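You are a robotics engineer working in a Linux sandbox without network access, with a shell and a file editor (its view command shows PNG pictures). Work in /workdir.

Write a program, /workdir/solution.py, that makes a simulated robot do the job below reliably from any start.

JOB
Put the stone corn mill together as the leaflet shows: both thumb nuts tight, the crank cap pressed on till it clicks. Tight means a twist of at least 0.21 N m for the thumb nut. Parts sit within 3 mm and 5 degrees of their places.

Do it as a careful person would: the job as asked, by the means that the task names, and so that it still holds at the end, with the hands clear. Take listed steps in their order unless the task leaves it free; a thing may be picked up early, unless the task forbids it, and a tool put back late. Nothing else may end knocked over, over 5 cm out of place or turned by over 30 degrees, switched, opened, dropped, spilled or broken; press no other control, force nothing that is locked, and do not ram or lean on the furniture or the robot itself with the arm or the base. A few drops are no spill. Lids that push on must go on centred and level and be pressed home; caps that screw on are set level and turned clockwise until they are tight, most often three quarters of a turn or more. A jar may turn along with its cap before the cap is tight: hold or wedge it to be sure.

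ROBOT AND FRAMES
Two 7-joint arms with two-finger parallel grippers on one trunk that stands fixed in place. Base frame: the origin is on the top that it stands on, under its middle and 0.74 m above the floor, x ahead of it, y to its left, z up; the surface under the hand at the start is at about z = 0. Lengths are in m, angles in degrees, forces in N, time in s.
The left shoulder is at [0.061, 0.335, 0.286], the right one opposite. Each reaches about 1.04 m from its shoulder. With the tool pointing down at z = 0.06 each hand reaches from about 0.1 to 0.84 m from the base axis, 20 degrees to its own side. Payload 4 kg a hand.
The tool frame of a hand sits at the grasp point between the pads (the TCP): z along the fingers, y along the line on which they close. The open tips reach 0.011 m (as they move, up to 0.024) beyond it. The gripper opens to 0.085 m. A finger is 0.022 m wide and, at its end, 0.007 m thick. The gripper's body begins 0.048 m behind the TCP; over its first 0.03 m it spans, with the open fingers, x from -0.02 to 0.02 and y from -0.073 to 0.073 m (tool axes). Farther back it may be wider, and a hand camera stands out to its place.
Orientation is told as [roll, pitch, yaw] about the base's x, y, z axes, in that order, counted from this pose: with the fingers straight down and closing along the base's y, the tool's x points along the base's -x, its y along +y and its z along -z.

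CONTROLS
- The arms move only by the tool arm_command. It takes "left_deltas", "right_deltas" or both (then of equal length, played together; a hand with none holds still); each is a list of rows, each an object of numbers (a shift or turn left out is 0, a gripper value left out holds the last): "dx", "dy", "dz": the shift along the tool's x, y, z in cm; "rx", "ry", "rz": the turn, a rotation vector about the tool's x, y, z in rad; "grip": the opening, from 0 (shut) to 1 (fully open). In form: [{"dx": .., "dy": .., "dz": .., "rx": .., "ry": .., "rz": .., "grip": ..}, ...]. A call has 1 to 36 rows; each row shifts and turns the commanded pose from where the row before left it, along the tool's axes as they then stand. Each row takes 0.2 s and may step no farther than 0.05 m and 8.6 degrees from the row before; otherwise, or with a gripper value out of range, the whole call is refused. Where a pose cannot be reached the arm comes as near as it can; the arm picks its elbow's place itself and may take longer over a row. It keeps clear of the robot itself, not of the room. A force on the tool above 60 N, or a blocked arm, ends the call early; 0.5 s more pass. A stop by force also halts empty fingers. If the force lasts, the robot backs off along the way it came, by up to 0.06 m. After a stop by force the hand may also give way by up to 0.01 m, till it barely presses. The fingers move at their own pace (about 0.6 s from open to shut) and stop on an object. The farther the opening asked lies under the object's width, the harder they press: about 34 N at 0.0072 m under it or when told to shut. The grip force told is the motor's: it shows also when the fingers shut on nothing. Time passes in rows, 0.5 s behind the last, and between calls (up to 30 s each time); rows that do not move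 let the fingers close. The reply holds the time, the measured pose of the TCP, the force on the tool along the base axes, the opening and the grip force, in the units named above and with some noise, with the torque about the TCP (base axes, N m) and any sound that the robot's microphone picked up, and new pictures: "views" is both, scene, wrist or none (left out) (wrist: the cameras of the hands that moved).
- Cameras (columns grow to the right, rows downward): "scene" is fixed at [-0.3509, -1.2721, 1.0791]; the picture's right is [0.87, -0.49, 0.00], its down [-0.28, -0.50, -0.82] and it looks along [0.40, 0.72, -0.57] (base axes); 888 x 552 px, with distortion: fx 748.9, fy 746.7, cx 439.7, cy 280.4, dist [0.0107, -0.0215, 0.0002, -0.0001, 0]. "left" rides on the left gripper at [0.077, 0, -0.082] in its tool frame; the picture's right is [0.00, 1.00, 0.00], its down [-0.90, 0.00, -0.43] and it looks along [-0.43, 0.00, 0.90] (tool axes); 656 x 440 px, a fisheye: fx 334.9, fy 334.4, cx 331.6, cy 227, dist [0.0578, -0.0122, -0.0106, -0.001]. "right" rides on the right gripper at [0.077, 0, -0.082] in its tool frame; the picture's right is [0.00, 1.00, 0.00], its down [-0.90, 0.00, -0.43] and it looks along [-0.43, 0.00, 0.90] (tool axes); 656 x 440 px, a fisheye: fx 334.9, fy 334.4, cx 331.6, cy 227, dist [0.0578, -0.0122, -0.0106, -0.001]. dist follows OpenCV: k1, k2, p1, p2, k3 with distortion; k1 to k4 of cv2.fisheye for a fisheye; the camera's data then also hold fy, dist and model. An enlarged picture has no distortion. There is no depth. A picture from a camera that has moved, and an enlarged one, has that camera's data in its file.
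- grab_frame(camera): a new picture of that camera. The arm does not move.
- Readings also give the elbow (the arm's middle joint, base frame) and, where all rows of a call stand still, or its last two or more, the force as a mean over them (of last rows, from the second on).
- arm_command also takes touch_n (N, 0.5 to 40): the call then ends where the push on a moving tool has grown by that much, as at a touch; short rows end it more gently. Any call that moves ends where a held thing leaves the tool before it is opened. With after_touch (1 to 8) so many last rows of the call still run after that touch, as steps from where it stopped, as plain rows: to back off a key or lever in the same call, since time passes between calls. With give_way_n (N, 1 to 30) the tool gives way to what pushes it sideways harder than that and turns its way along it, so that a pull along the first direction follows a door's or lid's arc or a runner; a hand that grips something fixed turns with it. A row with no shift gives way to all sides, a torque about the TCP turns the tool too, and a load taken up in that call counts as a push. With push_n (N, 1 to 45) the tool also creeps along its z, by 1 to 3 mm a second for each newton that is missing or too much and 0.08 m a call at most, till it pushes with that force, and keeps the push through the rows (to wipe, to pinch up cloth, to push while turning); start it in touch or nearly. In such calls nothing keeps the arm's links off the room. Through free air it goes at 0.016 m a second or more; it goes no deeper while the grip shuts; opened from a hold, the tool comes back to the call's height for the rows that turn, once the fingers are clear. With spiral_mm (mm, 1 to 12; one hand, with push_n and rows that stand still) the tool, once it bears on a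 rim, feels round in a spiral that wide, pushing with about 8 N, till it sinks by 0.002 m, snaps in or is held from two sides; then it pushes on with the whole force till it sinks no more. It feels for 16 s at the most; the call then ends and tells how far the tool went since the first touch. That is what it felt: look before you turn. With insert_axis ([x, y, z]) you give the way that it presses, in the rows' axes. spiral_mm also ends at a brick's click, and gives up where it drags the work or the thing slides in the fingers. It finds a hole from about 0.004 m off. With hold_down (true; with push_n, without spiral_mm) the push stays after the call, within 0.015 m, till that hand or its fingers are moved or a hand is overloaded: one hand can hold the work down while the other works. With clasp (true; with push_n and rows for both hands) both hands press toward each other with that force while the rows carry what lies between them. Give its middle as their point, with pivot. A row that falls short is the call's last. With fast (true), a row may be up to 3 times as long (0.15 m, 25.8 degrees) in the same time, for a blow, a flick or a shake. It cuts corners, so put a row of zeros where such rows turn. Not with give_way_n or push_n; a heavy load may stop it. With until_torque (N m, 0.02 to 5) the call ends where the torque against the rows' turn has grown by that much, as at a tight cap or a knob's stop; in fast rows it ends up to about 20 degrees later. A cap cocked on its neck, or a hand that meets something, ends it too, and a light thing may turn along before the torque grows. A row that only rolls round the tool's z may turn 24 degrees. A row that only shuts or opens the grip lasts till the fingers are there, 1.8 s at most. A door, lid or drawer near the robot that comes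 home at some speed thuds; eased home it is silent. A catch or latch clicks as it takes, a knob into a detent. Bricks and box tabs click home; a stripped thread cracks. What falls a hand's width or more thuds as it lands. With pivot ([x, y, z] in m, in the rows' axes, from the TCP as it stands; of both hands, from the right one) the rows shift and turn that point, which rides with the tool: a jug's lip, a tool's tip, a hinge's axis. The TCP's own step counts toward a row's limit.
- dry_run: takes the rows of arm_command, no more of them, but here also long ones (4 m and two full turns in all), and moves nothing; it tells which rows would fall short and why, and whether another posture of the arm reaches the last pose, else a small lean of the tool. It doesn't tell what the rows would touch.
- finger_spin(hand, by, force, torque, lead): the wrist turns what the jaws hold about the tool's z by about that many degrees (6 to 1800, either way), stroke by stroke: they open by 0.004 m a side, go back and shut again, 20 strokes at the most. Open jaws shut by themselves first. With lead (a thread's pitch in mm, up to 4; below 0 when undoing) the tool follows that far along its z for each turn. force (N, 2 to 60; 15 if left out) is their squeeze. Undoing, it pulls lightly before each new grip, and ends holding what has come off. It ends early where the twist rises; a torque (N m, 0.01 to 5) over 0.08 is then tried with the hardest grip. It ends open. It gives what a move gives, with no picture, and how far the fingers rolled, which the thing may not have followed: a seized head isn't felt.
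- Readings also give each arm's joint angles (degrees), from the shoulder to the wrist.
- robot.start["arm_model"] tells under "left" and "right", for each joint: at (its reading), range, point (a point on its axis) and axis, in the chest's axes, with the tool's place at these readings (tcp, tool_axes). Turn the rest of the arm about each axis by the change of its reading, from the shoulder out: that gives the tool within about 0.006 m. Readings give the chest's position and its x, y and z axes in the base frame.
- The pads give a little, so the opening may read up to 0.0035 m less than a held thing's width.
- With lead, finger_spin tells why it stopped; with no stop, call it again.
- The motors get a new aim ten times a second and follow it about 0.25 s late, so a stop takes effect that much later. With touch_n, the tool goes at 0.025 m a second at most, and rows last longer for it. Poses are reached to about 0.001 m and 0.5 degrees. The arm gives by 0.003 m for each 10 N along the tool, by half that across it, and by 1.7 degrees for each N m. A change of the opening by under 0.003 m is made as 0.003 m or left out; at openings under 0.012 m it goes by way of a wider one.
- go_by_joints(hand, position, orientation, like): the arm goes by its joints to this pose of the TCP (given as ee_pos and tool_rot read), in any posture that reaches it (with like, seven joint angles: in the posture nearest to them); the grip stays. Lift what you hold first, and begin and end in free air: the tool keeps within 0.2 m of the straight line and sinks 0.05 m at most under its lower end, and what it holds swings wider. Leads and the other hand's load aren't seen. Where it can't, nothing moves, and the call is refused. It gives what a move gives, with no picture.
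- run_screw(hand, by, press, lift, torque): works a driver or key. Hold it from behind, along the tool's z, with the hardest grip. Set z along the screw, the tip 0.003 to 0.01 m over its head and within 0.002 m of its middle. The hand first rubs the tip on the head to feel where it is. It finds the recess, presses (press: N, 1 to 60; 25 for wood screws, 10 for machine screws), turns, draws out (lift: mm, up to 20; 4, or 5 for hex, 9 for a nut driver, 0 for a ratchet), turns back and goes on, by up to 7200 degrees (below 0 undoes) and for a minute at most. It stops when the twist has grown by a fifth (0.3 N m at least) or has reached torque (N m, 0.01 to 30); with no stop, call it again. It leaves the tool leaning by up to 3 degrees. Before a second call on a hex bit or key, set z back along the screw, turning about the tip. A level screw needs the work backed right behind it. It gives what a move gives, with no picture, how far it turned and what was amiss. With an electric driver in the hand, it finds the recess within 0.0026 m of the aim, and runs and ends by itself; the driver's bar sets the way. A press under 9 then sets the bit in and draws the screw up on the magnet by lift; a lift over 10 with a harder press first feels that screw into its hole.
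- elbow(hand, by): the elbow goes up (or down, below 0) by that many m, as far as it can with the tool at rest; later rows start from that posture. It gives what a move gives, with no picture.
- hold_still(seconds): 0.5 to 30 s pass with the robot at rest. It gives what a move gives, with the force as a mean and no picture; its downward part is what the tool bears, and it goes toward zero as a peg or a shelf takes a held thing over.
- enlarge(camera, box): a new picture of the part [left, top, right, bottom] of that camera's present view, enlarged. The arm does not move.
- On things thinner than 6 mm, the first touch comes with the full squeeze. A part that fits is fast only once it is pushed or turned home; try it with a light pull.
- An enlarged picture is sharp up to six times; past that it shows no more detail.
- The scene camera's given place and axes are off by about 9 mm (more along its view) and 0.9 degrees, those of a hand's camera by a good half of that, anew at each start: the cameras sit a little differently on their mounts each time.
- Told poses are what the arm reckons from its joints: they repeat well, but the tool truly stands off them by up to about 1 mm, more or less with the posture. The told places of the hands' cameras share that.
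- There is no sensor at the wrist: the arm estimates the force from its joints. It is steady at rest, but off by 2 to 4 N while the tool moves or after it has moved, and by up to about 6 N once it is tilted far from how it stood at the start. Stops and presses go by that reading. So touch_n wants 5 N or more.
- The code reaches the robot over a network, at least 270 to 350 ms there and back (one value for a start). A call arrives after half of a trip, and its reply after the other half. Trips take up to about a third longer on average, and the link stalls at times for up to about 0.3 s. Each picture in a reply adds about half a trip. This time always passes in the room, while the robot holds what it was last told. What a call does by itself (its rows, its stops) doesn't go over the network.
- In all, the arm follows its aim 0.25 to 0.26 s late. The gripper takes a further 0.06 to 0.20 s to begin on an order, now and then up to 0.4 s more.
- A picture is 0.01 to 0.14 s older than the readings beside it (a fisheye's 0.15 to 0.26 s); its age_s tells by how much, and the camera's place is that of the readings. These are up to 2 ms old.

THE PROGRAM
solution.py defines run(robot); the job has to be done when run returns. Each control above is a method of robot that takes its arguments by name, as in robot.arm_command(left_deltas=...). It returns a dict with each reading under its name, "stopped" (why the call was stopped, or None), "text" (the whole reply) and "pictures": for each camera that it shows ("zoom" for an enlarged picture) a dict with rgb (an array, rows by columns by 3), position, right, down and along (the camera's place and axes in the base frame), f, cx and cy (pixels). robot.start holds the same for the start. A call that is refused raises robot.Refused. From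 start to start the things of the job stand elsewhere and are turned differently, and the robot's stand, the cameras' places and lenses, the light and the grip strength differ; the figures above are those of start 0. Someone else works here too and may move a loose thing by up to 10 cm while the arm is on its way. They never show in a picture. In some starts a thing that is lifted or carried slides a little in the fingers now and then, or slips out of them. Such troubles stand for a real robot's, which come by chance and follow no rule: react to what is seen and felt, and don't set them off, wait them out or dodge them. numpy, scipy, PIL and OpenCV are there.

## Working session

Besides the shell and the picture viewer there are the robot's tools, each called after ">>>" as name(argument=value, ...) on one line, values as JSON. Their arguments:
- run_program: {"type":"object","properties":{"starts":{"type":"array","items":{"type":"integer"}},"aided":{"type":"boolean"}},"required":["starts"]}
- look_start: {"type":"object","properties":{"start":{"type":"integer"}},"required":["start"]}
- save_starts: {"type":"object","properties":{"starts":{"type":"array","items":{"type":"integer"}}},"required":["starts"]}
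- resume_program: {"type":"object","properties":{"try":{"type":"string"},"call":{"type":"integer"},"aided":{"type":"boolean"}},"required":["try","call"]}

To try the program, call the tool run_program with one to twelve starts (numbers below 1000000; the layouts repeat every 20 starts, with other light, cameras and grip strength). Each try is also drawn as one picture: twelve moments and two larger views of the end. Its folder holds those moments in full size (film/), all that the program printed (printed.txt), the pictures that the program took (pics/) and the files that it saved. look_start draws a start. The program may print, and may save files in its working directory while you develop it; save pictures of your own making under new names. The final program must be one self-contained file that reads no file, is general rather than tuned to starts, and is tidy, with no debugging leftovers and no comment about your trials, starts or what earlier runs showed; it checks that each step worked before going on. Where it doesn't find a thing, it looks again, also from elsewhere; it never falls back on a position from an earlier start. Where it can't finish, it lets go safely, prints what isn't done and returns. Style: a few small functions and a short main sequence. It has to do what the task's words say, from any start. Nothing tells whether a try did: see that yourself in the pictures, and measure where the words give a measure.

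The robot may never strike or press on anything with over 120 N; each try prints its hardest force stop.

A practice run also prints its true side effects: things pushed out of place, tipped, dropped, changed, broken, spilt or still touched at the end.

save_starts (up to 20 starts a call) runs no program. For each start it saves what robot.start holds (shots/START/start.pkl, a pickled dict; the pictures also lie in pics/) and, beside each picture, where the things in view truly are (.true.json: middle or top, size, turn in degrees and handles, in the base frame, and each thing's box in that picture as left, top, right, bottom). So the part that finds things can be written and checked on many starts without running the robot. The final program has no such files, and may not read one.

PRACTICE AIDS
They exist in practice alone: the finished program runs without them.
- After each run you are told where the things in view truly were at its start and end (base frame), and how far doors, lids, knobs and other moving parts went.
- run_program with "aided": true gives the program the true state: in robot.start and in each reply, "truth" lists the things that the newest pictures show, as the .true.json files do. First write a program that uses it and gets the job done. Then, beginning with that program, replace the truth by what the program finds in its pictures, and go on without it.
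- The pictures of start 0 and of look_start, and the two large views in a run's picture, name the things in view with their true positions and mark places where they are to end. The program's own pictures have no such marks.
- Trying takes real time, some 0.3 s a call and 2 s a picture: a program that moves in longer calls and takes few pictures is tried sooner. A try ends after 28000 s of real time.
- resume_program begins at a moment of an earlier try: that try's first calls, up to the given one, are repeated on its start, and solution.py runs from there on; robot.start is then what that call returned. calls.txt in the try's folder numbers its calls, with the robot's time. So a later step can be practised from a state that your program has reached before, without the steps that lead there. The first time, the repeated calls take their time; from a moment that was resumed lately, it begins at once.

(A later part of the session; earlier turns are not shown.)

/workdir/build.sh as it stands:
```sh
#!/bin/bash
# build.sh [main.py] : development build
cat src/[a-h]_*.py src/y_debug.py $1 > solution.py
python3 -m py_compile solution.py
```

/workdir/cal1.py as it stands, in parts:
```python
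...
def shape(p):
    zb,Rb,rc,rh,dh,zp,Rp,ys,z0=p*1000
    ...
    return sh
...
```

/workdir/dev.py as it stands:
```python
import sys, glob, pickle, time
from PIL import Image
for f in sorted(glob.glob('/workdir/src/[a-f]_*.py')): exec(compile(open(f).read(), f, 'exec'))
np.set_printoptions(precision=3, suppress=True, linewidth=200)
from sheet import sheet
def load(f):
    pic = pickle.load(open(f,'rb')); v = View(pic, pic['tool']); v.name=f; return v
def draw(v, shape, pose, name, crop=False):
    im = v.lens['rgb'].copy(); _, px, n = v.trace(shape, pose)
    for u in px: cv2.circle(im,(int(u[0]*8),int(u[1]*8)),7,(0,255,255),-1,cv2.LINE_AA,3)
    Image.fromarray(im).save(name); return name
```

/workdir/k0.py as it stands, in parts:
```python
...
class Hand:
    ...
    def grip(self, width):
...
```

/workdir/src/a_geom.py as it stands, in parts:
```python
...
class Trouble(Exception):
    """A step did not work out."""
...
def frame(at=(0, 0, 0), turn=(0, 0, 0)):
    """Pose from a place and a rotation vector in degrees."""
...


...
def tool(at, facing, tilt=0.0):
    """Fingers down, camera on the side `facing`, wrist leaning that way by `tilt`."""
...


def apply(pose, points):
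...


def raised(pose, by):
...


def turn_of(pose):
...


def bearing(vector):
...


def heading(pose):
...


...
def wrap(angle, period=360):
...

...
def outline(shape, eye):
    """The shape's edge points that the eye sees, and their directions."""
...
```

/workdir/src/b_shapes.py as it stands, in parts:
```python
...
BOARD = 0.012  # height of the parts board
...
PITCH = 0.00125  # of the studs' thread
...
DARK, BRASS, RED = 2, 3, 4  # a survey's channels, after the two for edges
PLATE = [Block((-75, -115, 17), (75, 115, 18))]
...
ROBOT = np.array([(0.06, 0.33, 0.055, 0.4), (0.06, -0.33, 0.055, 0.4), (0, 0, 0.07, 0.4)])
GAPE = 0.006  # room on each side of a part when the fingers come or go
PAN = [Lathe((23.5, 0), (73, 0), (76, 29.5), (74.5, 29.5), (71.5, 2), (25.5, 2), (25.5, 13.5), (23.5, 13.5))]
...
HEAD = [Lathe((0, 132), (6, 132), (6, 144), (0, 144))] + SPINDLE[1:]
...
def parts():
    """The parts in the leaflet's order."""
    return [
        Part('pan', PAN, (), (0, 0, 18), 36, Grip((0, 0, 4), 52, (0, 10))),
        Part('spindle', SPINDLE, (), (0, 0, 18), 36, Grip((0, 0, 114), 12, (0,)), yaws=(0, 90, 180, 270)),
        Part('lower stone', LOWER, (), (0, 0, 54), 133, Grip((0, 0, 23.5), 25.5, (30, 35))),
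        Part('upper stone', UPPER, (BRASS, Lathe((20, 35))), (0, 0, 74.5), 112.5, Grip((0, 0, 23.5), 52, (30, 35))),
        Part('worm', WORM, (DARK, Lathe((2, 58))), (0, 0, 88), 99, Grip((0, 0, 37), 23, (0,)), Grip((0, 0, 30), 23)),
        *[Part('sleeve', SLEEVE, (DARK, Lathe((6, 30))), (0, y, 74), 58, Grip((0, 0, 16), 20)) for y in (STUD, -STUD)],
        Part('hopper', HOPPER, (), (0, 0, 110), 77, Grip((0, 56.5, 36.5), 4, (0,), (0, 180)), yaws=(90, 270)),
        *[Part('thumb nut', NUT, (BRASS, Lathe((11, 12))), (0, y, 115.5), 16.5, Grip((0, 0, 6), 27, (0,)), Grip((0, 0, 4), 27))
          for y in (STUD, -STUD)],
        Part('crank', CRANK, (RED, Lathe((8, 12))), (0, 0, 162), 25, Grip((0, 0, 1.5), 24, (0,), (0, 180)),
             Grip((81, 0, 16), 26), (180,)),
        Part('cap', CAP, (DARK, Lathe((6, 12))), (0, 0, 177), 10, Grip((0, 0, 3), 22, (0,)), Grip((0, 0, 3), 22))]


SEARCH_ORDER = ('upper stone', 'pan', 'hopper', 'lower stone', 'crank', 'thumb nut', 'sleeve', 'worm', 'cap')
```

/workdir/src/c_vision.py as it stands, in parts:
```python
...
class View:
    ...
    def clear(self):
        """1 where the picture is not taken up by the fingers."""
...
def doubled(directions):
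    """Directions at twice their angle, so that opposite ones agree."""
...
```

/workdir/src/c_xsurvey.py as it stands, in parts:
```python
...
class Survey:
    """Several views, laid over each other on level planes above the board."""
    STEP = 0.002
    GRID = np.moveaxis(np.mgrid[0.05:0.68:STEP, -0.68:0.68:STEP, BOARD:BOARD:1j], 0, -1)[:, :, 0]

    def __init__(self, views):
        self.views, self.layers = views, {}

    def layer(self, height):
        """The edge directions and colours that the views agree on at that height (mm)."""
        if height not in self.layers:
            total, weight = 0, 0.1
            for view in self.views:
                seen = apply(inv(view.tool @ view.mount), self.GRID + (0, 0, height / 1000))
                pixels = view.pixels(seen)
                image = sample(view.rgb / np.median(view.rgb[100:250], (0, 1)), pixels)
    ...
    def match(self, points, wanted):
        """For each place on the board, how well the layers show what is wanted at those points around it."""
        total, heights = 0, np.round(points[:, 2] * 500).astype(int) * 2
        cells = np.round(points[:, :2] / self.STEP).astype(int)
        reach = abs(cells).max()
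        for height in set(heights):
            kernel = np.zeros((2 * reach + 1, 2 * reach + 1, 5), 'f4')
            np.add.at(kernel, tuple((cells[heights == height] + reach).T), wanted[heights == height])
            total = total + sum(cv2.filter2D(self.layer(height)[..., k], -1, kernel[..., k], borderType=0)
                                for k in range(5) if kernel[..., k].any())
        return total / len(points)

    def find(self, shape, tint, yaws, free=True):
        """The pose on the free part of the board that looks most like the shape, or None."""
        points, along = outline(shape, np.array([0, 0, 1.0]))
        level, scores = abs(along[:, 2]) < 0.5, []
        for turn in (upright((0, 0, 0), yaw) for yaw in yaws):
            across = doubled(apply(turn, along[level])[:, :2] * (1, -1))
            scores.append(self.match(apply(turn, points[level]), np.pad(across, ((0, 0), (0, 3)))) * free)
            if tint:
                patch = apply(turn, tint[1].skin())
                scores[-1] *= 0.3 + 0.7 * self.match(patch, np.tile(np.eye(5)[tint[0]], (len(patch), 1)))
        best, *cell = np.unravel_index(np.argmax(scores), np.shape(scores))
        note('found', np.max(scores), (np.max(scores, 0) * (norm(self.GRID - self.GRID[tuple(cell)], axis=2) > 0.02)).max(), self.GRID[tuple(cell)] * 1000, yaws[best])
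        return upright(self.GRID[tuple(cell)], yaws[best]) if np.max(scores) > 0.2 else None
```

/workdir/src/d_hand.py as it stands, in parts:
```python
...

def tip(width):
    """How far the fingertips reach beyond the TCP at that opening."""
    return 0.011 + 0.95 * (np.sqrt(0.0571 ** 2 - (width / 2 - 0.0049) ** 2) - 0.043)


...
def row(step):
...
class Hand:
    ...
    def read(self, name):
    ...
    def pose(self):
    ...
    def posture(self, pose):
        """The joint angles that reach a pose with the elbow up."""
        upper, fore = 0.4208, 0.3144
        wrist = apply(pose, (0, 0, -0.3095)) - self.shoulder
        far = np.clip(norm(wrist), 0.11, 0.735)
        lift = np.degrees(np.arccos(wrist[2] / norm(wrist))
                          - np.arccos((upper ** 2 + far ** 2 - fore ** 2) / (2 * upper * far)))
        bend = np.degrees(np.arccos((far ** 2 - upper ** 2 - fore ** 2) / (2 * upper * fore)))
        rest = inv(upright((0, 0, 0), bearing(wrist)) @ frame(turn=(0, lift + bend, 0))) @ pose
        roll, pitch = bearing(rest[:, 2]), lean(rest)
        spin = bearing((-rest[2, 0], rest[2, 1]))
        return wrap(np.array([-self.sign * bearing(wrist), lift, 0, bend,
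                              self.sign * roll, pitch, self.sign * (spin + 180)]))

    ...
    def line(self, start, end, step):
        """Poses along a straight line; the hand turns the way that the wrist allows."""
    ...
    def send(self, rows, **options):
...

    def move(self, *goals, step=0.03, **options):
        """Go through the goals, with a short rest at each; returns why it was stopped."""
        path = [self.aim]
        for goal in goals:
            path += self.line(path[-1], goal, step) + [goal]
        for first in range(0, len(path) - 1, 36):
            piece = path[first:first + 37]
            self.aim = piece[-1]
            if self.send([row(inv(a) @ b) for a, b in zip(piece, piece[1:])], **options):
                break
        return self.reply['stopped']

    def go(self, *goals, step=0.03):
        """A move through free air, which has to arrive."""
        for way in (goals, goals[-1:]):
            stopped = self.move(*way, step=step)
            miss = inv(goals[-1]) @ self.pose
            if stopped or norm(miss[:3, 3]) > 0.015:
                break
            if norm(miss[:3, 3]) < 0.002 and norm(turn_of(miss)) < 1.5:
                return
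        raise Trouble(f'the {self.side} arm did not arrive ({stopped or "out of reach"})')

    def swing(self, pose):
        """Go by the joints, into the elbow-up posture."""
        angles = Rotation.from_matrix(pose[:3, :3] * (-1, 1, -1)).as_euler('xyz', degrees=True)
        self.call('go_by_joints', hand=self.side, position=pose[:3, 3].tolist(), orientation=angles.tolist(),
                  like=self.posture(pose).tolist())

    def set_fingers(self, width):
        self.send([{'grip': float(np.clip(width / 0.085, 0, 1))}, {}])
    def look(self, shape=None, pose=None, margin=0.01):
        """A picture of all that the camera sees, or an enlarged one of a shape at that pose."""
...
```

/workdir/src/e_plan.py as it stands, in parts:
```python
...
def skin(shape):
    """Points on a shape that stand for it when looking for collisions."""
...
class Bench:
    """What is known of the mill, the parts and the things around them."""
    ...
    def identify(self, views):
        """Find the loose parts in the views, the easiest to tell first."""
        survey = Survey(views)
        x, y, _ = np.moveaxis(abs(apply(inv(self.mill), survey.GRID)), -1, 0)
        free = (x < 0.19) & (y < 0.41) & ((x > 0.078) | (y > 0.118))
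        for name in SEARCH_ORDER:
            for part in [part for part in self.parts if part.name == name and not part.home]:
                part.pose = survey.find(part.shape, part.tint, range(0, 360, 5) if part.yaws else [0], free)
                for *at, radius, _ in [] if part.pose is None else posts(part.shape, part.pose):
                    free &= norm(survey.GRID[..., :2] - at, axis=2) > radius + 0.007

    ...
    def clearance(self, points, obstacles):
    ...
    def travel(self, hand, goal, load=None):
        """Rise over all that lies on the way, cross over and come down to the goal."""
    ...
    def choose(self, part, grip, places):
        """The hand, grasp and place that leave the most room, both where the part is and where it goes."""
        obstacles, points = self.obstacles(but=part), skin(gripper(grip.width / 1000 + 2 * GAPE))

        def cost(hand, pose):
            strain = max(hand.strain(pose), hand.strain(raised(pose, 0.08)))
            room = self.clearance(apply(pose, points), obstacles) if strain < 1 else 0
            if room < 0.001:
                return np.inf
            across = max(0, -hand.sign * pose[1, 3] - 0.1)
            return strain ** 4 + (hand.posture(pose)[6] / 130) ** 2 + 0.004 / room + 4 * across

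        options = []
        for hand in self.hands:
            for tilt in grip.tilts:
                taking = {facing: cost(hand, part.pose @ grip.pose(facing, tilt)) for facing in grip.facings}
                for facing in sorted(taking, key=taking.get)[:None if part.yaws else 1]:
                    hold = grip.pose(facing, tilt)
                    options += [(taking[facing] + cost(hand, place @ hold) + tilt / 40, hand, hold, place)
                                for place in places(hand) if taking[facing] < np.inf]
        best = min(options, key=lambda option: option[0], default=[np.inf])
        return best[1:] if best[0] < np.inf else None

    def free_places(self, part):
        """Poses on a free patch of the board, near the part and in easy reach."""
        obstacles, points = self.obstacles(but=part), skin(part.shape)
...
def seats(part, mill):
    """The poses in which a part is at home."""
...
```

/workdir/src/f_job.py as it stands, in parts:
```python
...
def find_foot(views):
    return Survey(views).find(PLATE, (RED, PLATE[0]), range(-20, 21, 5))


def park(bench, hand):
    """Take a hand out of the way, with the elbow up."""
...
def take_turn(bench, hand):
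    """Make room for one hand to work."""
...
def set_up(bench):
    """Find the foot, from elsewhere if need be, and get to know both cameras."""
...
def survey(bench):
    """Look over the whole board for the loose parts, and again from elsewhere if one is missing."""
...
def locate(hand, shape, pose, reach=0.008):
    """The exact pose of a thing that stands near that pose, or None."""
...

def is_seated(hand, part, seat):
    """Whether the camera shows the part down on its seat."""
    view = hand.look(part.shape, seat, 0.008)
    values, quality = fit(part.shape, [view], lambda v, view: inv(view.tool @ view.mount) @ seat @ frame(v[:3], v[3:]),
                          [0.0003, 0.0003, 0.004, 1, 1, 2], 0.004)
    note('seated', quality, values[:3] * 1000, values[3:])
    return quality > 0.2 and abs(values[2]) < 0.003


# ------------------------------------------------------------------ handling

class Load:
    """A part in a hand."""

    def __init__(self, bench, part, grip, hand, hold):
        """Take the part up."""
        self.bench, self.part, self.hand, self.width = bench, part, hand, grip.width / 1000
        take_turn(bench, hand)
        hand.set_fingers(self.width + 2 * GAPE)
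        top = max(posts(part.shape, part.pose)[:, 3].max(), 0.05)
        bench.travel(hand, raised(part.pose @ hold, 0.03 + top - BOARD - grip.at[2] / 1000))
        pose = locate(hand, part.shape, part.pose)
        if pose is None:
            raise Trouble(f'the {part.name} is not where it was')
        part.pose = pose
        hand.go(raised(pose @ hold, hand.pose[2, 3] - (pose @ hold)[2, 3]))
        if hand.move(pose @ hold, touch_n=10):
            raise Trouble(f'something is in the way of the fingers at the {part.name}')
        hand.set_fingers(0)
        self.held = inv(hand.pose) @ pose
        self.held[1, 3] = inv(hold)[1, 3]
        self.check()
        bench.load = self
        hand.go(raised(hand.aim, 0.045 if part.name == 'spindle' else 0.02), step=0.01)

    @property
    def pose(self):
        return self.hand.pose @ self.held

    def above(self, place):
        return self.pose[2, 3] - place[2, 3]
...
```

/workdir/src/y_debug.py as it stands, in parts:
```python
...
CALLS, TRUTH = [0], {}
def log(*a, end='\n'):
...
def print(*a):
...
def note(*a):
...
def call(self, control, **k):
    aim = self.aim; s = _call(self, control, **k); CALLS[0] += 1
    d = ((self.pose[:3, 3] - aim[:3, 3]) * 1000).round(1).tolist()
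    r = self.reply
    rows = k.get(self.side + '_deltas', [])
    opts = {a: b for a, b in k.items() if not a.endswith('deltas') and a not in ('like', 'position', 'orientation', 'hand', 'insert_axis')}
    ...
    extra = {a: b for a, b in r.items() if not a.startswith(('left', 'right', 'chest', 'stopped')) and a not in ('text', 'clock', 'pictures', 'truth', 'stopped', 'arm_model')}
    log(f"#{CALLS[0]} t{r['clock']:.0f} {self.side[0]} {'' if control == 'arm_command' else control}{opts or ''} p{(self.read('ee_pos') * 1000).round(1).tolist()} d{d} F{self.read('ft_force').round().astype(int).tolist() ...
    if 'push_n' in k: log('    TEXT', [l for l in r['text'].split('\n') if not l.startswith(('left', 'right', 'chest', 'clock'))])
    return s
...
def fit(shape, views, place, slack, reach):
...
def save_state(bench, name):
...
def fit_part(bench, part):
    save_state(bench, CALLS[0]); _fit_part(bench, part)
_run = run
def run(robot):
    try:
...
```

```bash
cd /workdir && python3 - <<'E'
import re
def sub(path, old, new):
    s=open(path).read(); assert s.count(old)==1, (path, old, s.count(old)); open(path,'w').write(s.replace(old,new))

# shapes
sub('src/b_shapes.py', "GAPE = 0.006", "ROOM = (0.34, 0.49)  # how far from the foot the wrist may go, for the walls\nDROOP = 4.5  # of the crank, by the play of its square hole\nGAPE = 0.006")
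sub('src/b_shapes.py', '''    """The parts in the leaflet's order."""''', '''    """The parts in the leaflet's order.

    Those on the spindle take up their play on the side away from the crank, which offsets its droop.
    """''')
sub('src/b_shapes.py', "LOWER, (), (0, 0, 54)", "LOWER, (), (1.7, 0, 54)")
sub('src/b_shapes.py', "(0, 0, 74.5)", "(0.8, 0, 74.5)")
sub('src/b_shapes.py', "(0, 0, 88), 99", "(1, 0, 88), 99")
sub('src/b_shapes.py', "(0, 0, 162), 25", "(1.5, 0, 162), 25")
sub('src/b_shapes.py', "(0, 0, 177), 10", "(1.7, 0, 177), 10")

# survey on two levels
sub('src/c_xsurvey.py', '''    """Several views, laid over each other on level planes above the board."""
    STEP = 0.002
    GRID = np.moveaxis(np.mgrid[0.05:0.68:STEP, -0.68:0.68:STEP, BOARD:BOARD:1j], 0, -1)[:, :, 0]

    def __init__(self, views):
        self.views, self.layers = views, {}
''', '''    """Several views, laid over each other on level planes above the bench."""
    STEP = 0.002
    GRID = np.moveaxis(np.mgrid[0.05:0.68:STEP, -0.68:0.68:STEP, 0:1], 0, -1)[:, :, 0]

    def __init__(self, views):
        self.views, self.layers = views, {}
''')
sub('src/c_xsurvey.py', '''    def find(self, shape, tint, yaws, free=True):
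        """The pose on the free part of the board that looks most like the shape, or None."""
        points, along = outline(shape, np.array([0, 0, 1.0]))
        level, scores = abs(along[:, 2]) < 0.5, []
        for turn in (upright((0, 0, 0), yaw) for yaw in yaws):
            across = doubled(apply(turn, along[level])[:, :2] * (1, -1))
            scores.append(self.match(apply(turn, points[level]), np.pad(across, ((0, 0), (0, 3)))) * free)
            if tint:
                patch = apply(turn, tint[1].skin())
                scores[-1] *= 0.3 + 0.7 * self.match(patch, np.tile(np.eye(5)[tint[0]], (len(patch), 1)))
        best, *cell = np.unravel_index(np.argmax(scores), np.shape(scores))
        note('found', np.max(scores), (np.max(scores, 0) * (norm(self.GRID - self.GRID[tuple(cell)], axis=2) > 0.02)).max(), self.GRID[tuple(cell)] * 1000, yaws[best])
        return upright(self.GRID[tuple(cell)], yaws[best]) if np.max(scores) > 0.2 else None
''', '''    def likeness(self, shape, tint, stance):
        """For each place, how much it looks like the shape in that stance."""
        points, along = outline(shape, apply(inv(stance), (0, 0, 1)))
        points, along = apply(stance, points), along @ stance[:3, :3].T
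        level = abs(along[:, 2]) < 0.5
        score = self.match(points[level], np.pad(doubled(along[level, :2] * (1, -1)), ((0, 0), (0, 3))))
        if tint:
            patch = apply(stance, tint[1].skin())
            score *= 0.3 + 0.7 * self.match(patch, np.tile(np.eye(5)[tint[0]], (len(patch), 1)))
        return score

    def find(self, shape, tint, stances):
        """The pose that looks most like the shape, or None; each stance comes with a map of where it may be."""
        scores = np.array([self.likeness(shape, tint, stance) * where for stance, where in stances])
        best, *cell = np.unravel_index(scores.argmax(), scores.shape)
        note('found', scores.max(), (scores.max(0) * (norm(self.GRID - self.GRID[tuple(cell)], axis=2) > 0.02)).max(), self.GRID[tuple(cell)][:2] * 1000, stances[best][0][2, 3] * 1000, heading(stances[best][0]))
        return frame(self.GRID[tuple(cell)]) @ stances[best][0] if scores.max() > 0.2 else None
''')
sub('src/c_xsurvey.py', "For each place on the board, how", "For each place, how")

sub('src/e_plan.py', '''        free = (x < 0.19) & (y < 0.41) & ((x > 0.078) | (y > 0.118))
        for name in SEARCH_ORDER:
            for part in [part for part in self.parts if part.name == name and not part.home]:
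                part.pose = survey.find(part.shape, part.tint, range(0, 360, 5) if part.yaws else [0], free)
''', '''        floors = (BOARD, (x < 0.17) & (y < 0.395)), (0, 0.8 * ((x > 0.17) | (y > 0.395)))
        free = (x < 0.22) & (y < 0.45) & ((x > 0.078) | (y > 0.118))
        for name in SEARCH_ORDER:
            for part in [part for part in self.parts if part.name == name and not part.home]:
                part.pose = survey.find(part.shape, part.tint, [
                    (upright((0, 0, z), yaw), free * where) for z, where in floors
                    for yaw in (range(0, 360, 5) if part.yaws else [0])])
''')
sub('src/e_plan.py', '''        def cost(hand, pose):
            strain''', '''        def walled(hand, *poses):
            wrists = [apply(inv(self.mill) @ pose, (0, 0, -WRIST)) for pose in [poses[0]] + hand.line(*poses, 0.1)]
            return (np.abs(wrists)[:, :2] > ROOM).any()

        def cost(hand, pose):
            strain''')
sub('src/e_plan.py', '''        options = []
        for hand in self.hands:
            for tilt in grip.tilts:
                taking = {facing: cost(hand, part.pose @ grip.pose(facing, tilt)) for facing in grip.facings}
                for facing in sorted(taking, key=taking.get)[:None if part.yaws else 1]:
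                    hold = grip.pose(facing, tilt)
                    options += [(taking[facing] + cost(hand, place @ hold) + tilt / 40, hand, hold, place)
                                for place in places(hand) if taking[facing] < np.inf]
        best = min(options, key=lambda option: option[0], default=[np.inf])
        return best[1:] if best[0] < np.inf else None
''', '''        options = []
        for hand in self.hands:
            for tilt in grip.tilts:
                taking = {facing: cost(hand, part.pose @ grip.pose(facing, tilt)) for facing in grip.facings}
                for facing in sorted(taking, key=taking.get)[:None if part.yaws else 1]:
                    hold = grip.pose(facing, tilt)
                    options += [(taking[facing] + cost(hand, place @ hold) + tilt / 40, hand, hold, place)
                                for place in places(hand) if taking[facing] < np.inf]
        for total, hand, hold, place in sorted(options, key=lambda option: option[0]):
            if total < np.inf and not walled(hand, part.pose @ hold, place @ hold):
                return hand, hold, place
        return None
''')
sub('src/e_plan.py', '''            room = self.clearance(apply(pose, points), obstacles) if strain < 1 else 0
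''', '''            room = self.clearance(apply(pose, points), obstacles) if strain < 1 and not walled(hand, pose, pose) else 0
''')
sub('src/d_hand.py', "def tip(width):", "WRIST = 0.3095  # behind the TCP\n\n\ndef tip(width):")
sub('src/d_hand.py', "(0, 0, -0.3095)", "(0, 0, -WRIST)")
sub('src/d_hand.py', '''            if self.send([row(inv(a) @ b) for a, b in zip(piece, piece[1:])], **options):
                break
        return self.reply['stopped']

    def go(self, *goals, step=0.03):
        """A move through free air, which has to arrive."""
        for way in (goals, goals[-1:]):
            stopped = self.move(*way, step=step)
            miss = inv(goals[-1]) @ self.pose
            if stopped or norm(miss[:3, 3]) > 0.015:
                break
            if norm(miss[:3, 3]) < 0.002 and norm(turn_of(miss)) < 1.5:
                return
        raise Trouble(f'the {self.side} arm did not arrive ({stopped or "out of reach"})')
''', '''            if self.send([row(inv(a) @ b) for a, b in zip(piece, piece[1:])], **options):
                break
        stopped = self.reply['stopped'] or ''
        if 'left the tool' in stopped:
            raise Trouble('the part slipped out of the fingers')
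        if 'blocked' in stopped or 'limit' in stopped:
            reached = np.argmin([norm((pose - self.pose)[:3, 3]) for pose in path])
            self.send([row(inv(a) @ b) for a, b in zip([self.aim] + path[reached::-1], path[reached::-1][:4])])
            raise Trouble(f'the {self.side} arm met something and backed off')
        return stopped

    def go(self, *goals, step=0.03):
        """A move through free air, which has to arrive."""
        for way in (goals, goals[-1:]):
            self.move(*way, step=step)
            miss = inv(goals[-1]) @ self.pose
            if norm(miss[:3, 3]) < 0.002 and norm(turn_of(miss)) < 1.5:
                return
            if norm(miss[:3, 3]) > 0.015:
                break
        raise Trouble(f'the {self.side} arm did not get where it was to go')
''')
sub('src/f_job.py', "return Survey(views).find(PLATE, (RED, PLATE[0]), range(-20, 21, 5))", "return Survey(views).find(PLATE, (RED, PLATE[0]), [(upright((0, 0, BOARD), yaw), 1) for yaw in range(-20, 21, 5)])")
E
grep -h -o "stopped in row[^{]*" runs/0*/log.txt | sed 's/row [0-9]* ([a-z]* hand)//' | cut -c1-140 | sort | uniq -c | sort -rn | head; cat t2.py
```

```text
     19 stopped in : TOUCH's line, as far along as t 
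     11 stopped in : TOUCH's line, as far along as  
      5 stopped in : TOUCH's line, as far along as th 
      4 stopped in : the torque grew by the amount asked; the commanded pose is now the measured one 
      4 stopped in : the held thing left the tool; the commanded pose is now the measured one)
      2 stopped in : the held thing left the tool; the commanded pose is now the measured one 
      1 stopped in : the force on the tool passed its limit at 60 N (the readings are from after the stop); the commanded pose is now the mea 
      1 stopped in : the arm was blocked; the commanded pose is now the measured one)
      1 stopped in : the arm was blocked; the commanded pose is now the measured one 
      1 stopped in : the arm was blocked (forearm on something outside); the commanded pose is now the measured one)
exec(open('/workdir/dev.py').read())
import json
NAMES={'pan':'masa pan','spindle':'mill spindle','lower stone':'lower millstone','upper stone':'upper millstone','worm':'feed worm','sleeve':'spacer sleeve','hopper':'mill hopper','thumb nut':'thumb nut','crank':'mill crank','cap':'crank cap'}
class R: pass
out=[]
class Load:
    def __init__(s,b,p,grip,h,hold):
        s.b,s.p,s.hand,s.hold=b,p,h,hold; A=p.pose@hold
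        s.room=lambda A: b.clearance(apply(A,skin(gripper(grip.width/1000+2*GAPE))),b.obstacles(but=p))*1000
        out.append(f' {p.name[-3:]}:{h.side[0]}{180-lean(hold):.0f}'+(f'[room{s.room(A):.0f}]' if s.room(A)<4 else '')+(f'[str{h.strain(A):.2f}]' if h.strain(A)>0.85 else ''))
    def put_down(s,place): out.append(f'>STAGE{((place-s.p.pose)[:2,3]*1000).round()}'); s.p.pose=place
for n in map(int,sys.argv[1:]):
    r=R(); r.start=pickle.load(open(f'shots/{n}/start.pkl','rb'))
    things={}
    for f in glob.glob(f'shots/{n}/pics/*.true.json'):
        for t in json.load(open(f))['things']: things[(t['name'],*t['centre'])]=t
    things=list(things.values())
    b=Bench(r); foot=[t for t in things if t['name']=='mill foot'][0]; b.mill=upright((*foot['centre'][:2],BOARD))
    for h in b.hands: h.mill=b.mill
    out.clear(); t0=time.time()
    for p in b.parts:
        c=[t for t in things if t['name']==NAMES[p.name]]
        if not c: out.append(' missing '+p.name); continue
        t=c[0]; things.remove(t)
        p.pose=upright((*t['centre'][:2],BOARD),t['yaw'])
        if p.name=='crank': p.pose=p.pose@frame((-0.041,0,0))
    for p in b.parts:
        try:
            l,seat=fetch(b,p); B=seat@l.hold
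            if l.room(B)<3 or l.hand.strain(B)>0.85: out.append(f'(seat {l.room(B):.0f} {l.hand.strain(B):.2f})')
        except (Trouble,RecursionError) as e: out.append(f' !!{e}'); seat=seats(p,b.mill)[0]
        p.pose,p.home=seat,True
    print(n,''.join(out),f'{time.time()-t0:.0f}s')
```

```bash
cd /workdir && python3 - <<'E'
def sub(path, old, new):
    s=open(path).read(); assert s.count(old)==1, (path, old, s.count(old)); open(path,'w').write(s.replace(old,new))
s=open('src/d_hand.py').read()
a=s.index("    def move(self"); b=s.index("    def go(self")
s=s[:a]+'''    def follow(self, path, **options):
        for first in range(0, len(path) - 1, 36):
            piece = path[first:first + 37]
            self.aim = piece[-1]
            if self.send([row(inv(a) @ b) for a, b in zip(piece, piece[1:])], **options):
                break
        return self.reply['stopped'] or ''

    def move(self, *goals, step=0.03, **options):
        """Go through the goals, with a short rest at each; returns why it ended early, if it did."""
        path = [self.aim]
        for goal in goals:
            path += self.line(path[-1], goal, step) + [goal]
        stopped = self.follow(path, **options)
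        if 'left the tool' in stopped:
            raise Trouble('the part slipped out of the fingers')
        if 'blocked' in stopped or 'limit' in stopped:
            reached = np.argmin([norm((pose - self.pose) * (0.1, 0.1, 0.1, 1)) for pose in path])
            self.follow([self.aim] + self.line(self.aim, path[max(reached - 3, 0)], step))
            raise Trouble(f'the {self.side} arm met something and backed off')
        return stopped

'''+s[b:]
open('src/d_hand.py','w').write(s)

s=open('src/f_job.py').read()
a=s.index("def is_seated("); 
s=s[:a]+'''def is_seated(hand, part, seat):
    """Whether the camera shows the part down on its seat."""
    rest = seat @ frame(turn=(0, DROOP * (part.name == 'crank'), 0))
    view = hand.look(part.shape, rest, 0.008)
    values, quality = fit(part.shape, [view], lambda v, view: inv(view.tool @ view.mount) @ rest @ frame(v[:3], v[3:]),
                          [0.002, 0.002, 0.002, 1, 1, 3], 0.005)
    note('seated', quality, apply(inv(hand.mill) @ rest, values[:3]) * 1000 - np.array(part.seat) * (0, 1, 1), values[3:])
    return quality > 0.35 and abs(values[2]) < 0.003 and norm(values[:2]) < 0.005


# ------------------------------------------------------------------ handling

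class Load:
    """A part in a hand."""

    def __init__(self, bench, part, grip, hand, hold):
        """Look at the part closely and close the fingers on it."""
        self.bench, self.part, self.hand, self.width = bench, part, hand, grip.width / 1000
        take_turn(bench, hand)
        hand.set_fingers(self.width + 2 * GAPE)
        tall = max(skin(part.shape)[:, 2].max(), 0.038)
        bench.travel(hand, raised(part.pose @ hold, 0.03 + tall - grip.at[2] / 1000))
        pose = locate(hand, part.shape, part.pose)
        if pose is None:
            raise Trouble(f'the {part.name} is not where it was')
        part.pose = pose
        hand.go(raised(pose @ hold, hand.pose[2, 3] - (pose @ hold)[2, 3]))
        if hand.move(pose @ hold, touch_n=10):
            raise Trouble(f'something is in the way of the fingers at the {part.name}')
        hand.set_fingers(0)
        self.held = inv(hand.pose) @ pose
        self.held[1, 3] = inv(hold)[1, 3]
        self.check()
        bench.load = self

    @property
    def pose(self):
        return self.hand.pose @ self.held

    def above(self, place):
        return self.pose[2, 3] - place[2, 3]

    def is_held(self):
        return abs(self.hand.read('width') - self.width + 0.0005) < min(0.004, self.width * 0.6)

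    def check(self):
        if not self.is_held():
            raise Trouble(f'the {self.part.name} is not in the fingers')

    def inspect(self):
        """See how the part sits in the fingers now."""
        self.check()
        hand, held, pads = self.hand, self.held, frame((0, 0, tip(self.width) - 0.005))

        def slid(v):
            return pads @ frame(v[:3], v[3:]) @ inv(pads) @ held

        view = hand.look(self.part.shape, self.pose, 0.008)
        values, quality = fit(self.part.shape, [view], lambda v, view: inv(view.mount) @ slid(v),
                              [0.002, 0.0005, 0.003, 1, 4, 3], 0.005)
        note('in hand', quality, values[:3] * 1000, values[3:])
        if quality > 0.25:
            self.held = slid(values)

    def carry(self, place):
        self.hand.go(raised(self.hand.aim, 0.045 if self.part.name == 'spindle' else 0.02), step=0.01)
        self.bench.travel(self.hand, place @ inv(self.held), self)
        self.inspect()

    def bring(self, place):
        self.hand.go(place @ inv(self.held))

    def sink(self, place):
        """Straight down, until it touches."""
        self.hand.move(raised(self.hand.aim, -self.above(place) - 0.006), step=0.003, touch_n=7)
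        note('above', self.above(place) * 1000)
        self.check()

    def slide_on(self, seat, entry, rest):
        """Slide the part down to `rest` above its seat; where it catches, look again and feel for the way."""
        for attempt in range(4):
            self.bring(raised(seat, entry + 0.004))
            self.sink(seat)
            if self.above(seat) > rest:
                self.inspect()
            if self.above(seat) > rest and attempt:
                self.hand.send([{}], push_n=10, spiral_mm=4, insert_axis=(-self.hand.pose[2, :3]).tolist())
                self.sink(seat)
            if self.above(seat) <= rest:
                return
            self.hand.move(raised(self.hand.pose, entry + 0.008 - self.above(seat)), step=0.005)
            self.inspect()
        raise Trouble(f'the {self.part.name} does not go down')

    def release(self, place, rise):
        self.hand.set_fingers(self.width + 2 * GAPE)
        self.part.pose, self.bench.load = place, None
        self.hand.move(raised(self.hand.pose, rise))

    def put_down(self, place):
        gap = 0.04 if self.part.name == 'spindle' else 0.006
        self.carry(raised(place, gap + 0.006))
        self.bring(raised(place, gap))
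        self.sink(place)
        self.release(place, 0.05)


def fetch(bench, part):
    """Take a part in its proper grip, after moving it into the open if need be; returns it and its seat."""
    twins = [twin for twin in bench.parts if twin.name == part.name and not twin.home and twin.pose is not None]
    if not twins:
        raise Trouble(f'the {part.name} was not found')
    for _ in range(3):
        for twin in twins:
            part.pose, twin.pose = twin.pose, part.pose
            plan = bench.choose(part, part.grip, lambda hand: seats(part, hand.mill))
            if plan:
                return Load(bench, part, part.grip, *plan[:2]), plan[2]
        places, grip, twins = bench.free_places(part), part.spare or part.grip, [part]
        plan = bench.choose(part, grip, lambda hand: places)
        if plan is None:
            break
        Load(bench, part, grip, *plan[:2]).put_down(plan[2])
    raise Trouble(f'there is no way to take the {part.name}')


# ------------------------------------------------------------------ the job

def twist(hand, degrees):
    """Turn what the fingers hold a little further and let go; returns the twist that it took."""
    hand.send([{'rz': float(np.radians(degrees))}, {}, {}, {}])
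    holding = hand.read('moment')[2]
    hand.set_fingers(0.036)
    note('twist', holding, hand.read('moment')[2])
    return holding - hand.read('moment')[2]


def tighten(load, seat):
    """Run a nut down its stud, in strokes of half a turn, until it is tight."""
    hand, middle = load.hand, bearing(seat[:3, 3] - load.hand.shoulder)

    def holding(gap, turn):
        return seat @ upright((0, 0, gap), middle + turn - heading(seat @ inv(load.held))) @ inv(load.held)

    gap = load.above(seat)
    for _ in range(20):
        start = wrap(heading(hand.pose) - middle)
        stopped = hand.move(holding(gap - PITCH * (start + 90) / 360, -90), until_torque=0.35)
        gap -= PITCH * (start - wrap(heading(hand.pose) - middle)) / 360
        load.check()
        note('stroke', gap * 1000, hand.read('elbow'))
        if stopped and gap < 0.002:
            for degrees in (5, 6, 7):
                if twist(hand, degrees) > 0.33:
                    return
                hand.set_fingers(0)
        hand.set_fingers(0.036)
        hand.go(holding(gap, 90))
        hand.set_fingers(0)
    raise Trouble('the thumb nut does not get tight')


def press_home(hand):
    """Press on the cap, harder and harder, until it clicks."""
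    for force in (16, 24, 32):
        hand.send([{}] * 8, push_n=force)
        if set(hand.sounds) - {'thud'}:
            return
    raise Trouble('the cap did not click')


def way_on(bench, hand, part, seat):
    """The seat, lined up with the spindle for the parts that fit it closely."""
    spindle = seats(bench.parts[1], hand.mill)[0]
    if part.name in ('crank', 'cap'):
        head = locate(hand, HEAD if part.name == 'crank' else HEAD[1:], spindle, 0.005)
        spindle = seat if head is None else head
    elif part.name != 'lower stone':
        return seat
    return upright((*spindle[:2, 3], seat[2, 3]), heading(seat) + wrap(heading(spindle), 90) * bool(part.yaws))


def fit_part(bench, part):
    """One step of the leaflet."""
    load, seat = fetch(bench, part)
    hand, entry = load.hand, part.entry / 1000
    load.carry(raised(seat, entry + 0.03))
    hand.sounds.clear()
    way = way_on(bench, hand, part, seat)
    load.slide_on(way, entry, 0.0105 if part.name == 'thumb nut' else 0.003)
    bench.load = None
    if part.name == 'thumb nut':
        tighten(load, seat)
    if part.name == 'cap':
        press_home(hand)
    if way is not seat:
        hand.move(raised(seat, load.above(seat)) @ inv(load.held))
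    part.home = True
    load.release(seat, entry + 0.03)
    if not is_seated(hand, part, seat):
        raise Trouble(f'the {part.name} does not show on its seat')


def let_go(bench):
    """Put back what a hand still holds, open the fingers and draw them clear."""
    if bench.load and bench.load.is_held():
        bench.load.put_down(bench.load.part.pose)
    bench.load = None
    for hand in bench.hands:
        hand.set_fingers(hand.read('width') + 2 * GAPE)
        hand.move(raised(hand.pose, max(0.28 - hand.pose[2, 3], 0)))


def recover(bench, part):
    """After a mishap: see whether the part is on its seat, and else look over the board afresh."""
    let_go(bench)
    hand = min(bench.hands, key=lambda hand: hand.sign * hand.pose[1, 3])
    seat = seats(part, hand.mill)[0]
    take_turn(bench, hand)
    hand.set_fingers(0.085)
    bench.travel(hand, tool((*seat[:2, 3], 0.25), bearing(seat[:3, 3] - hand.shoulder)))
    part.home = is_seated(hand, part, seat) and (part.home or part.name not in ('thumb nut', 'cap'))
    if part.home:
        part.pose = seat
    else:
        survey(bench)


def persist(bench, part):
    """Do a step, and set about it anew after a mishap."""
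    for attempt in range(5):
        try:
            if attempt:
                recover(bench, part)
            if not part.home:
                fit_part(bench, part)
            return
        except Trouble as trouble:
            print(trouble)
    raise Trouble(f'gave up on the {part.name}')


def run(robot):
    bench = Bench(robot)
    try:
        set_up(bench)
        survey(bench)
        for part in bench.parts:
            persist(bench, part)
    except (Trouble, robot.Refused) as trouble:
        print(trouble)
    try:
        let_go(bench)
        for hand in bench.hands if bench.mill is not None else []:
            park(bench, hand)
    except (Trouble, robot.Refused) as trouble:
        print(trouble)
    undone = [part.name for part in bench.parts if not part.home]
    print('not fitted: ' + ', '.join(undone) if undone else 'the mill is assembled')
'''
open('src/f_job.py','w').write(s)
sub('src/y_debug.py', "    save_state(bench, CALLS[0]); _fit_part", "    note('=====', part.name); save_state(bench, CALLS[0]); _fit_part")
sub('src/y_debug.py', "_run = run\n", '''_recover = recover
def recover(bench, part):
    for t in bench.hands[0].robot.grab_frame(camera='scene').get('truth', []):
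        if part.name.split()[-1] in t['name']: log('NOW', t['name'], t['centre'], 'yaw', t['yaw'], 'tilt', t['tilt'])
    CALLS[0] += 1; note('===== recover', part.name); save_state(bench, CALLS[0]); _recover(bench, part)
_run = run
''')
sub('src/y_debug.py', "w{self.read('width') * 1000:.1f} q", "w{self.read('width') * 1000:.1f} ey{self.read('elbow')[1] - (self.mill[1, 3] if self.mill is not None else 0):.2f} q")
E
echo "def note(*a): pass" >> dev.py; ./build.sh && nproc && (for g in "0 1 2 3 4" "5 6 7 8 9" "10 11 12 13 14" "15 16 17 18 19"; do python3 t2.py $g > /tmp/t2_${g// /_}.txt 2>&1 & done; wait; cat /tmp/t2_*.txt | sort -n)
```

```text
2
0  pan:l0 dle:l0 one:l35 one:l35 orm:r0 eve:r0 eve:r30 per:r0 nut:r0[str0.99] nut:r20>STAGE[111. -62.] nut:r0 ank:r0[str0.92] cap:l0 27s
1  pan:l0 dle:r0 one:l35 one:r35 orm:r0 eve:r10 eve:l0 per:r0 nut:l0 nut:r0[str0.94] ank:l0 cap:r0 20s
2  pan:l0 dle:l0 one:l35 one:l35 orm:r0 eve:r10[str0.89] eve:r0 per:r0 nut:l0 nut:l0 ank:r30>STAGE[75.  1.] ank:r0 cap:l0 29s
3  pan:l0 dle:l0 one:l35 one:l30 orm:l0 eve:r0 eve:l0 per:r0 nut:r30>STAGE[147.  67.] nut:r0 nut:r20>STAGE[70.  5.] nut:r0[str0.85] ank:l0 cap:l20>STAGE[-25. -28.] cap:l0 29s
4  pan:l0 dle:l0 one:l35 one:l35 orm:r0 eve:l0 eve:l0 per:r0 nut:l0 nut:r0 ank:r20>STAGE[60. 25.] ank:r0 cap:l0 14s
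5  pan:l0 dle:l0 one:l35 one:l35 orm:r0 eve:r30 eve:l0 per:r0 nut:l0[str0.88] nut:r0[str1.00] ank:r0[str0.92] cap:r0 21s
6  pan:l0 dle:l0 one:l35 one:l35 orm:r0 eve:r30 eve:r10 per:r0 nut:r0[str0.91] nut:r20>STAGE[ 85. -22.] nut:r0[str0.86] ank:r0[str0.88] cap:l0 22s
7  pan:l0 dle:l0 one:l35 one:l35 orm:r0 eve:r0 eve:r0 per:r0 nut:l0 nut:r30>STAGE[129. -44.] nut:r0[str0.86] ank:l0 cap:r20>STAGE[ 82. -40.] cap:r0[str0.86] 27s
8  pan:l0 dle:r0 one:l35 one:r30 orm:r0 eve:l0 eve:r20 per:r0 nut:r0[str0.99] nut:r30[str0.88]>STAGE[184.  64.] nut:r0[str0.85] ank:r0[str0.92] cap:l0 20s
9  pan:l0 dle:l0 one:l35 one:l35 orm:r0 eve:l0 eve:r20 per:r0 nut:l0 nut:r20>STAGE[ 50. -25.] nut:r0[str0.86] ank:l0 cap:r0 19s
10  pan:l0 dle:l0 one:l35 one:l35 orm:l0 eve:l0 eve:r30 per:r0 nut:l0 nut:l0 ank:l0 cap:r0 26s
11  pan:l0 dle:l0 one:l35 one:l35 orm:l0 eve:l0 eve:l0 per:r0 nut:l0 nut:r20>STAGE[62.  2.] nut:r0 ank:l0 cap:l0 23s
12  pan:l0 dle:l0 one:l35 one:l35 orm:l0 eve:r30 eve:r10 per:r0 nut:l0 nut:l0 ank:r0[str0.98] cap:r0 19s
13  pan:l0 dle:l0 one:l30 one:l35 orm:l0 eve:r0[str0.92] eve:l0 per:r0 nut:l0 nut:l0 ank:r30>STAGE[213.  10.] ank:r0[str0.85] cap:l0 29s
14  pan:l0 dle:l0 one:l35 one:l35 orm:l0 eve:r10[str0.89] eve:r0 per:r0 nut:r0[str0.86] nut:r10[str0.97]>STAGE[ 78. -50.] nut:r0 ank:r0[str0.92] cap:l0 15s
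15  pan:l0 dle:l0 one:l35 one:l35 orm:r0 eve:l0 eve:l0 per:r0 nut:l0 nut:l0 ank:l0 cap:l0 25s
16  pan:l0 dle:l0 one:l35 one:l35 orm:l0 eve:r40 eve:r20 per:r0 nut:l0[room4] nut:l0 ank:l0 cap:l0 18s
17  pan:l0 dle:r0 one:l35 one:r35 orm:r0 eve:r0[str0.87] eve:r20 per:r0 nut:l0 nut:r20>STAGE[ 81. -12.] nut:r0 ank:r0[str0.95] cap:r20>STAGE[ 78. -20.] cap:r0[str0.86] 24s
18  pan:l0 dle:l0 one:l35 one:l35 orm:l0 eve:l0 eve:l0 per:r0 nut:l0 nut:l0 ank:l0 cap:l0[room4] 20s
19  pan:l0 dle:l0 one:l35 one:l35 orm:l0 eve:l0 eve:l0 per:r0 nut:l0 nut:l0 ank:r0 cap:r0 18s
```

```bash
cd /workdir && sed -i 's/wrap(heading(spindle), 90) \* bool/wrap(heading(spindle) - heading(seat), 90) * bool/' src/f_job.py && ./build.sh
```

```text
(no output)
```

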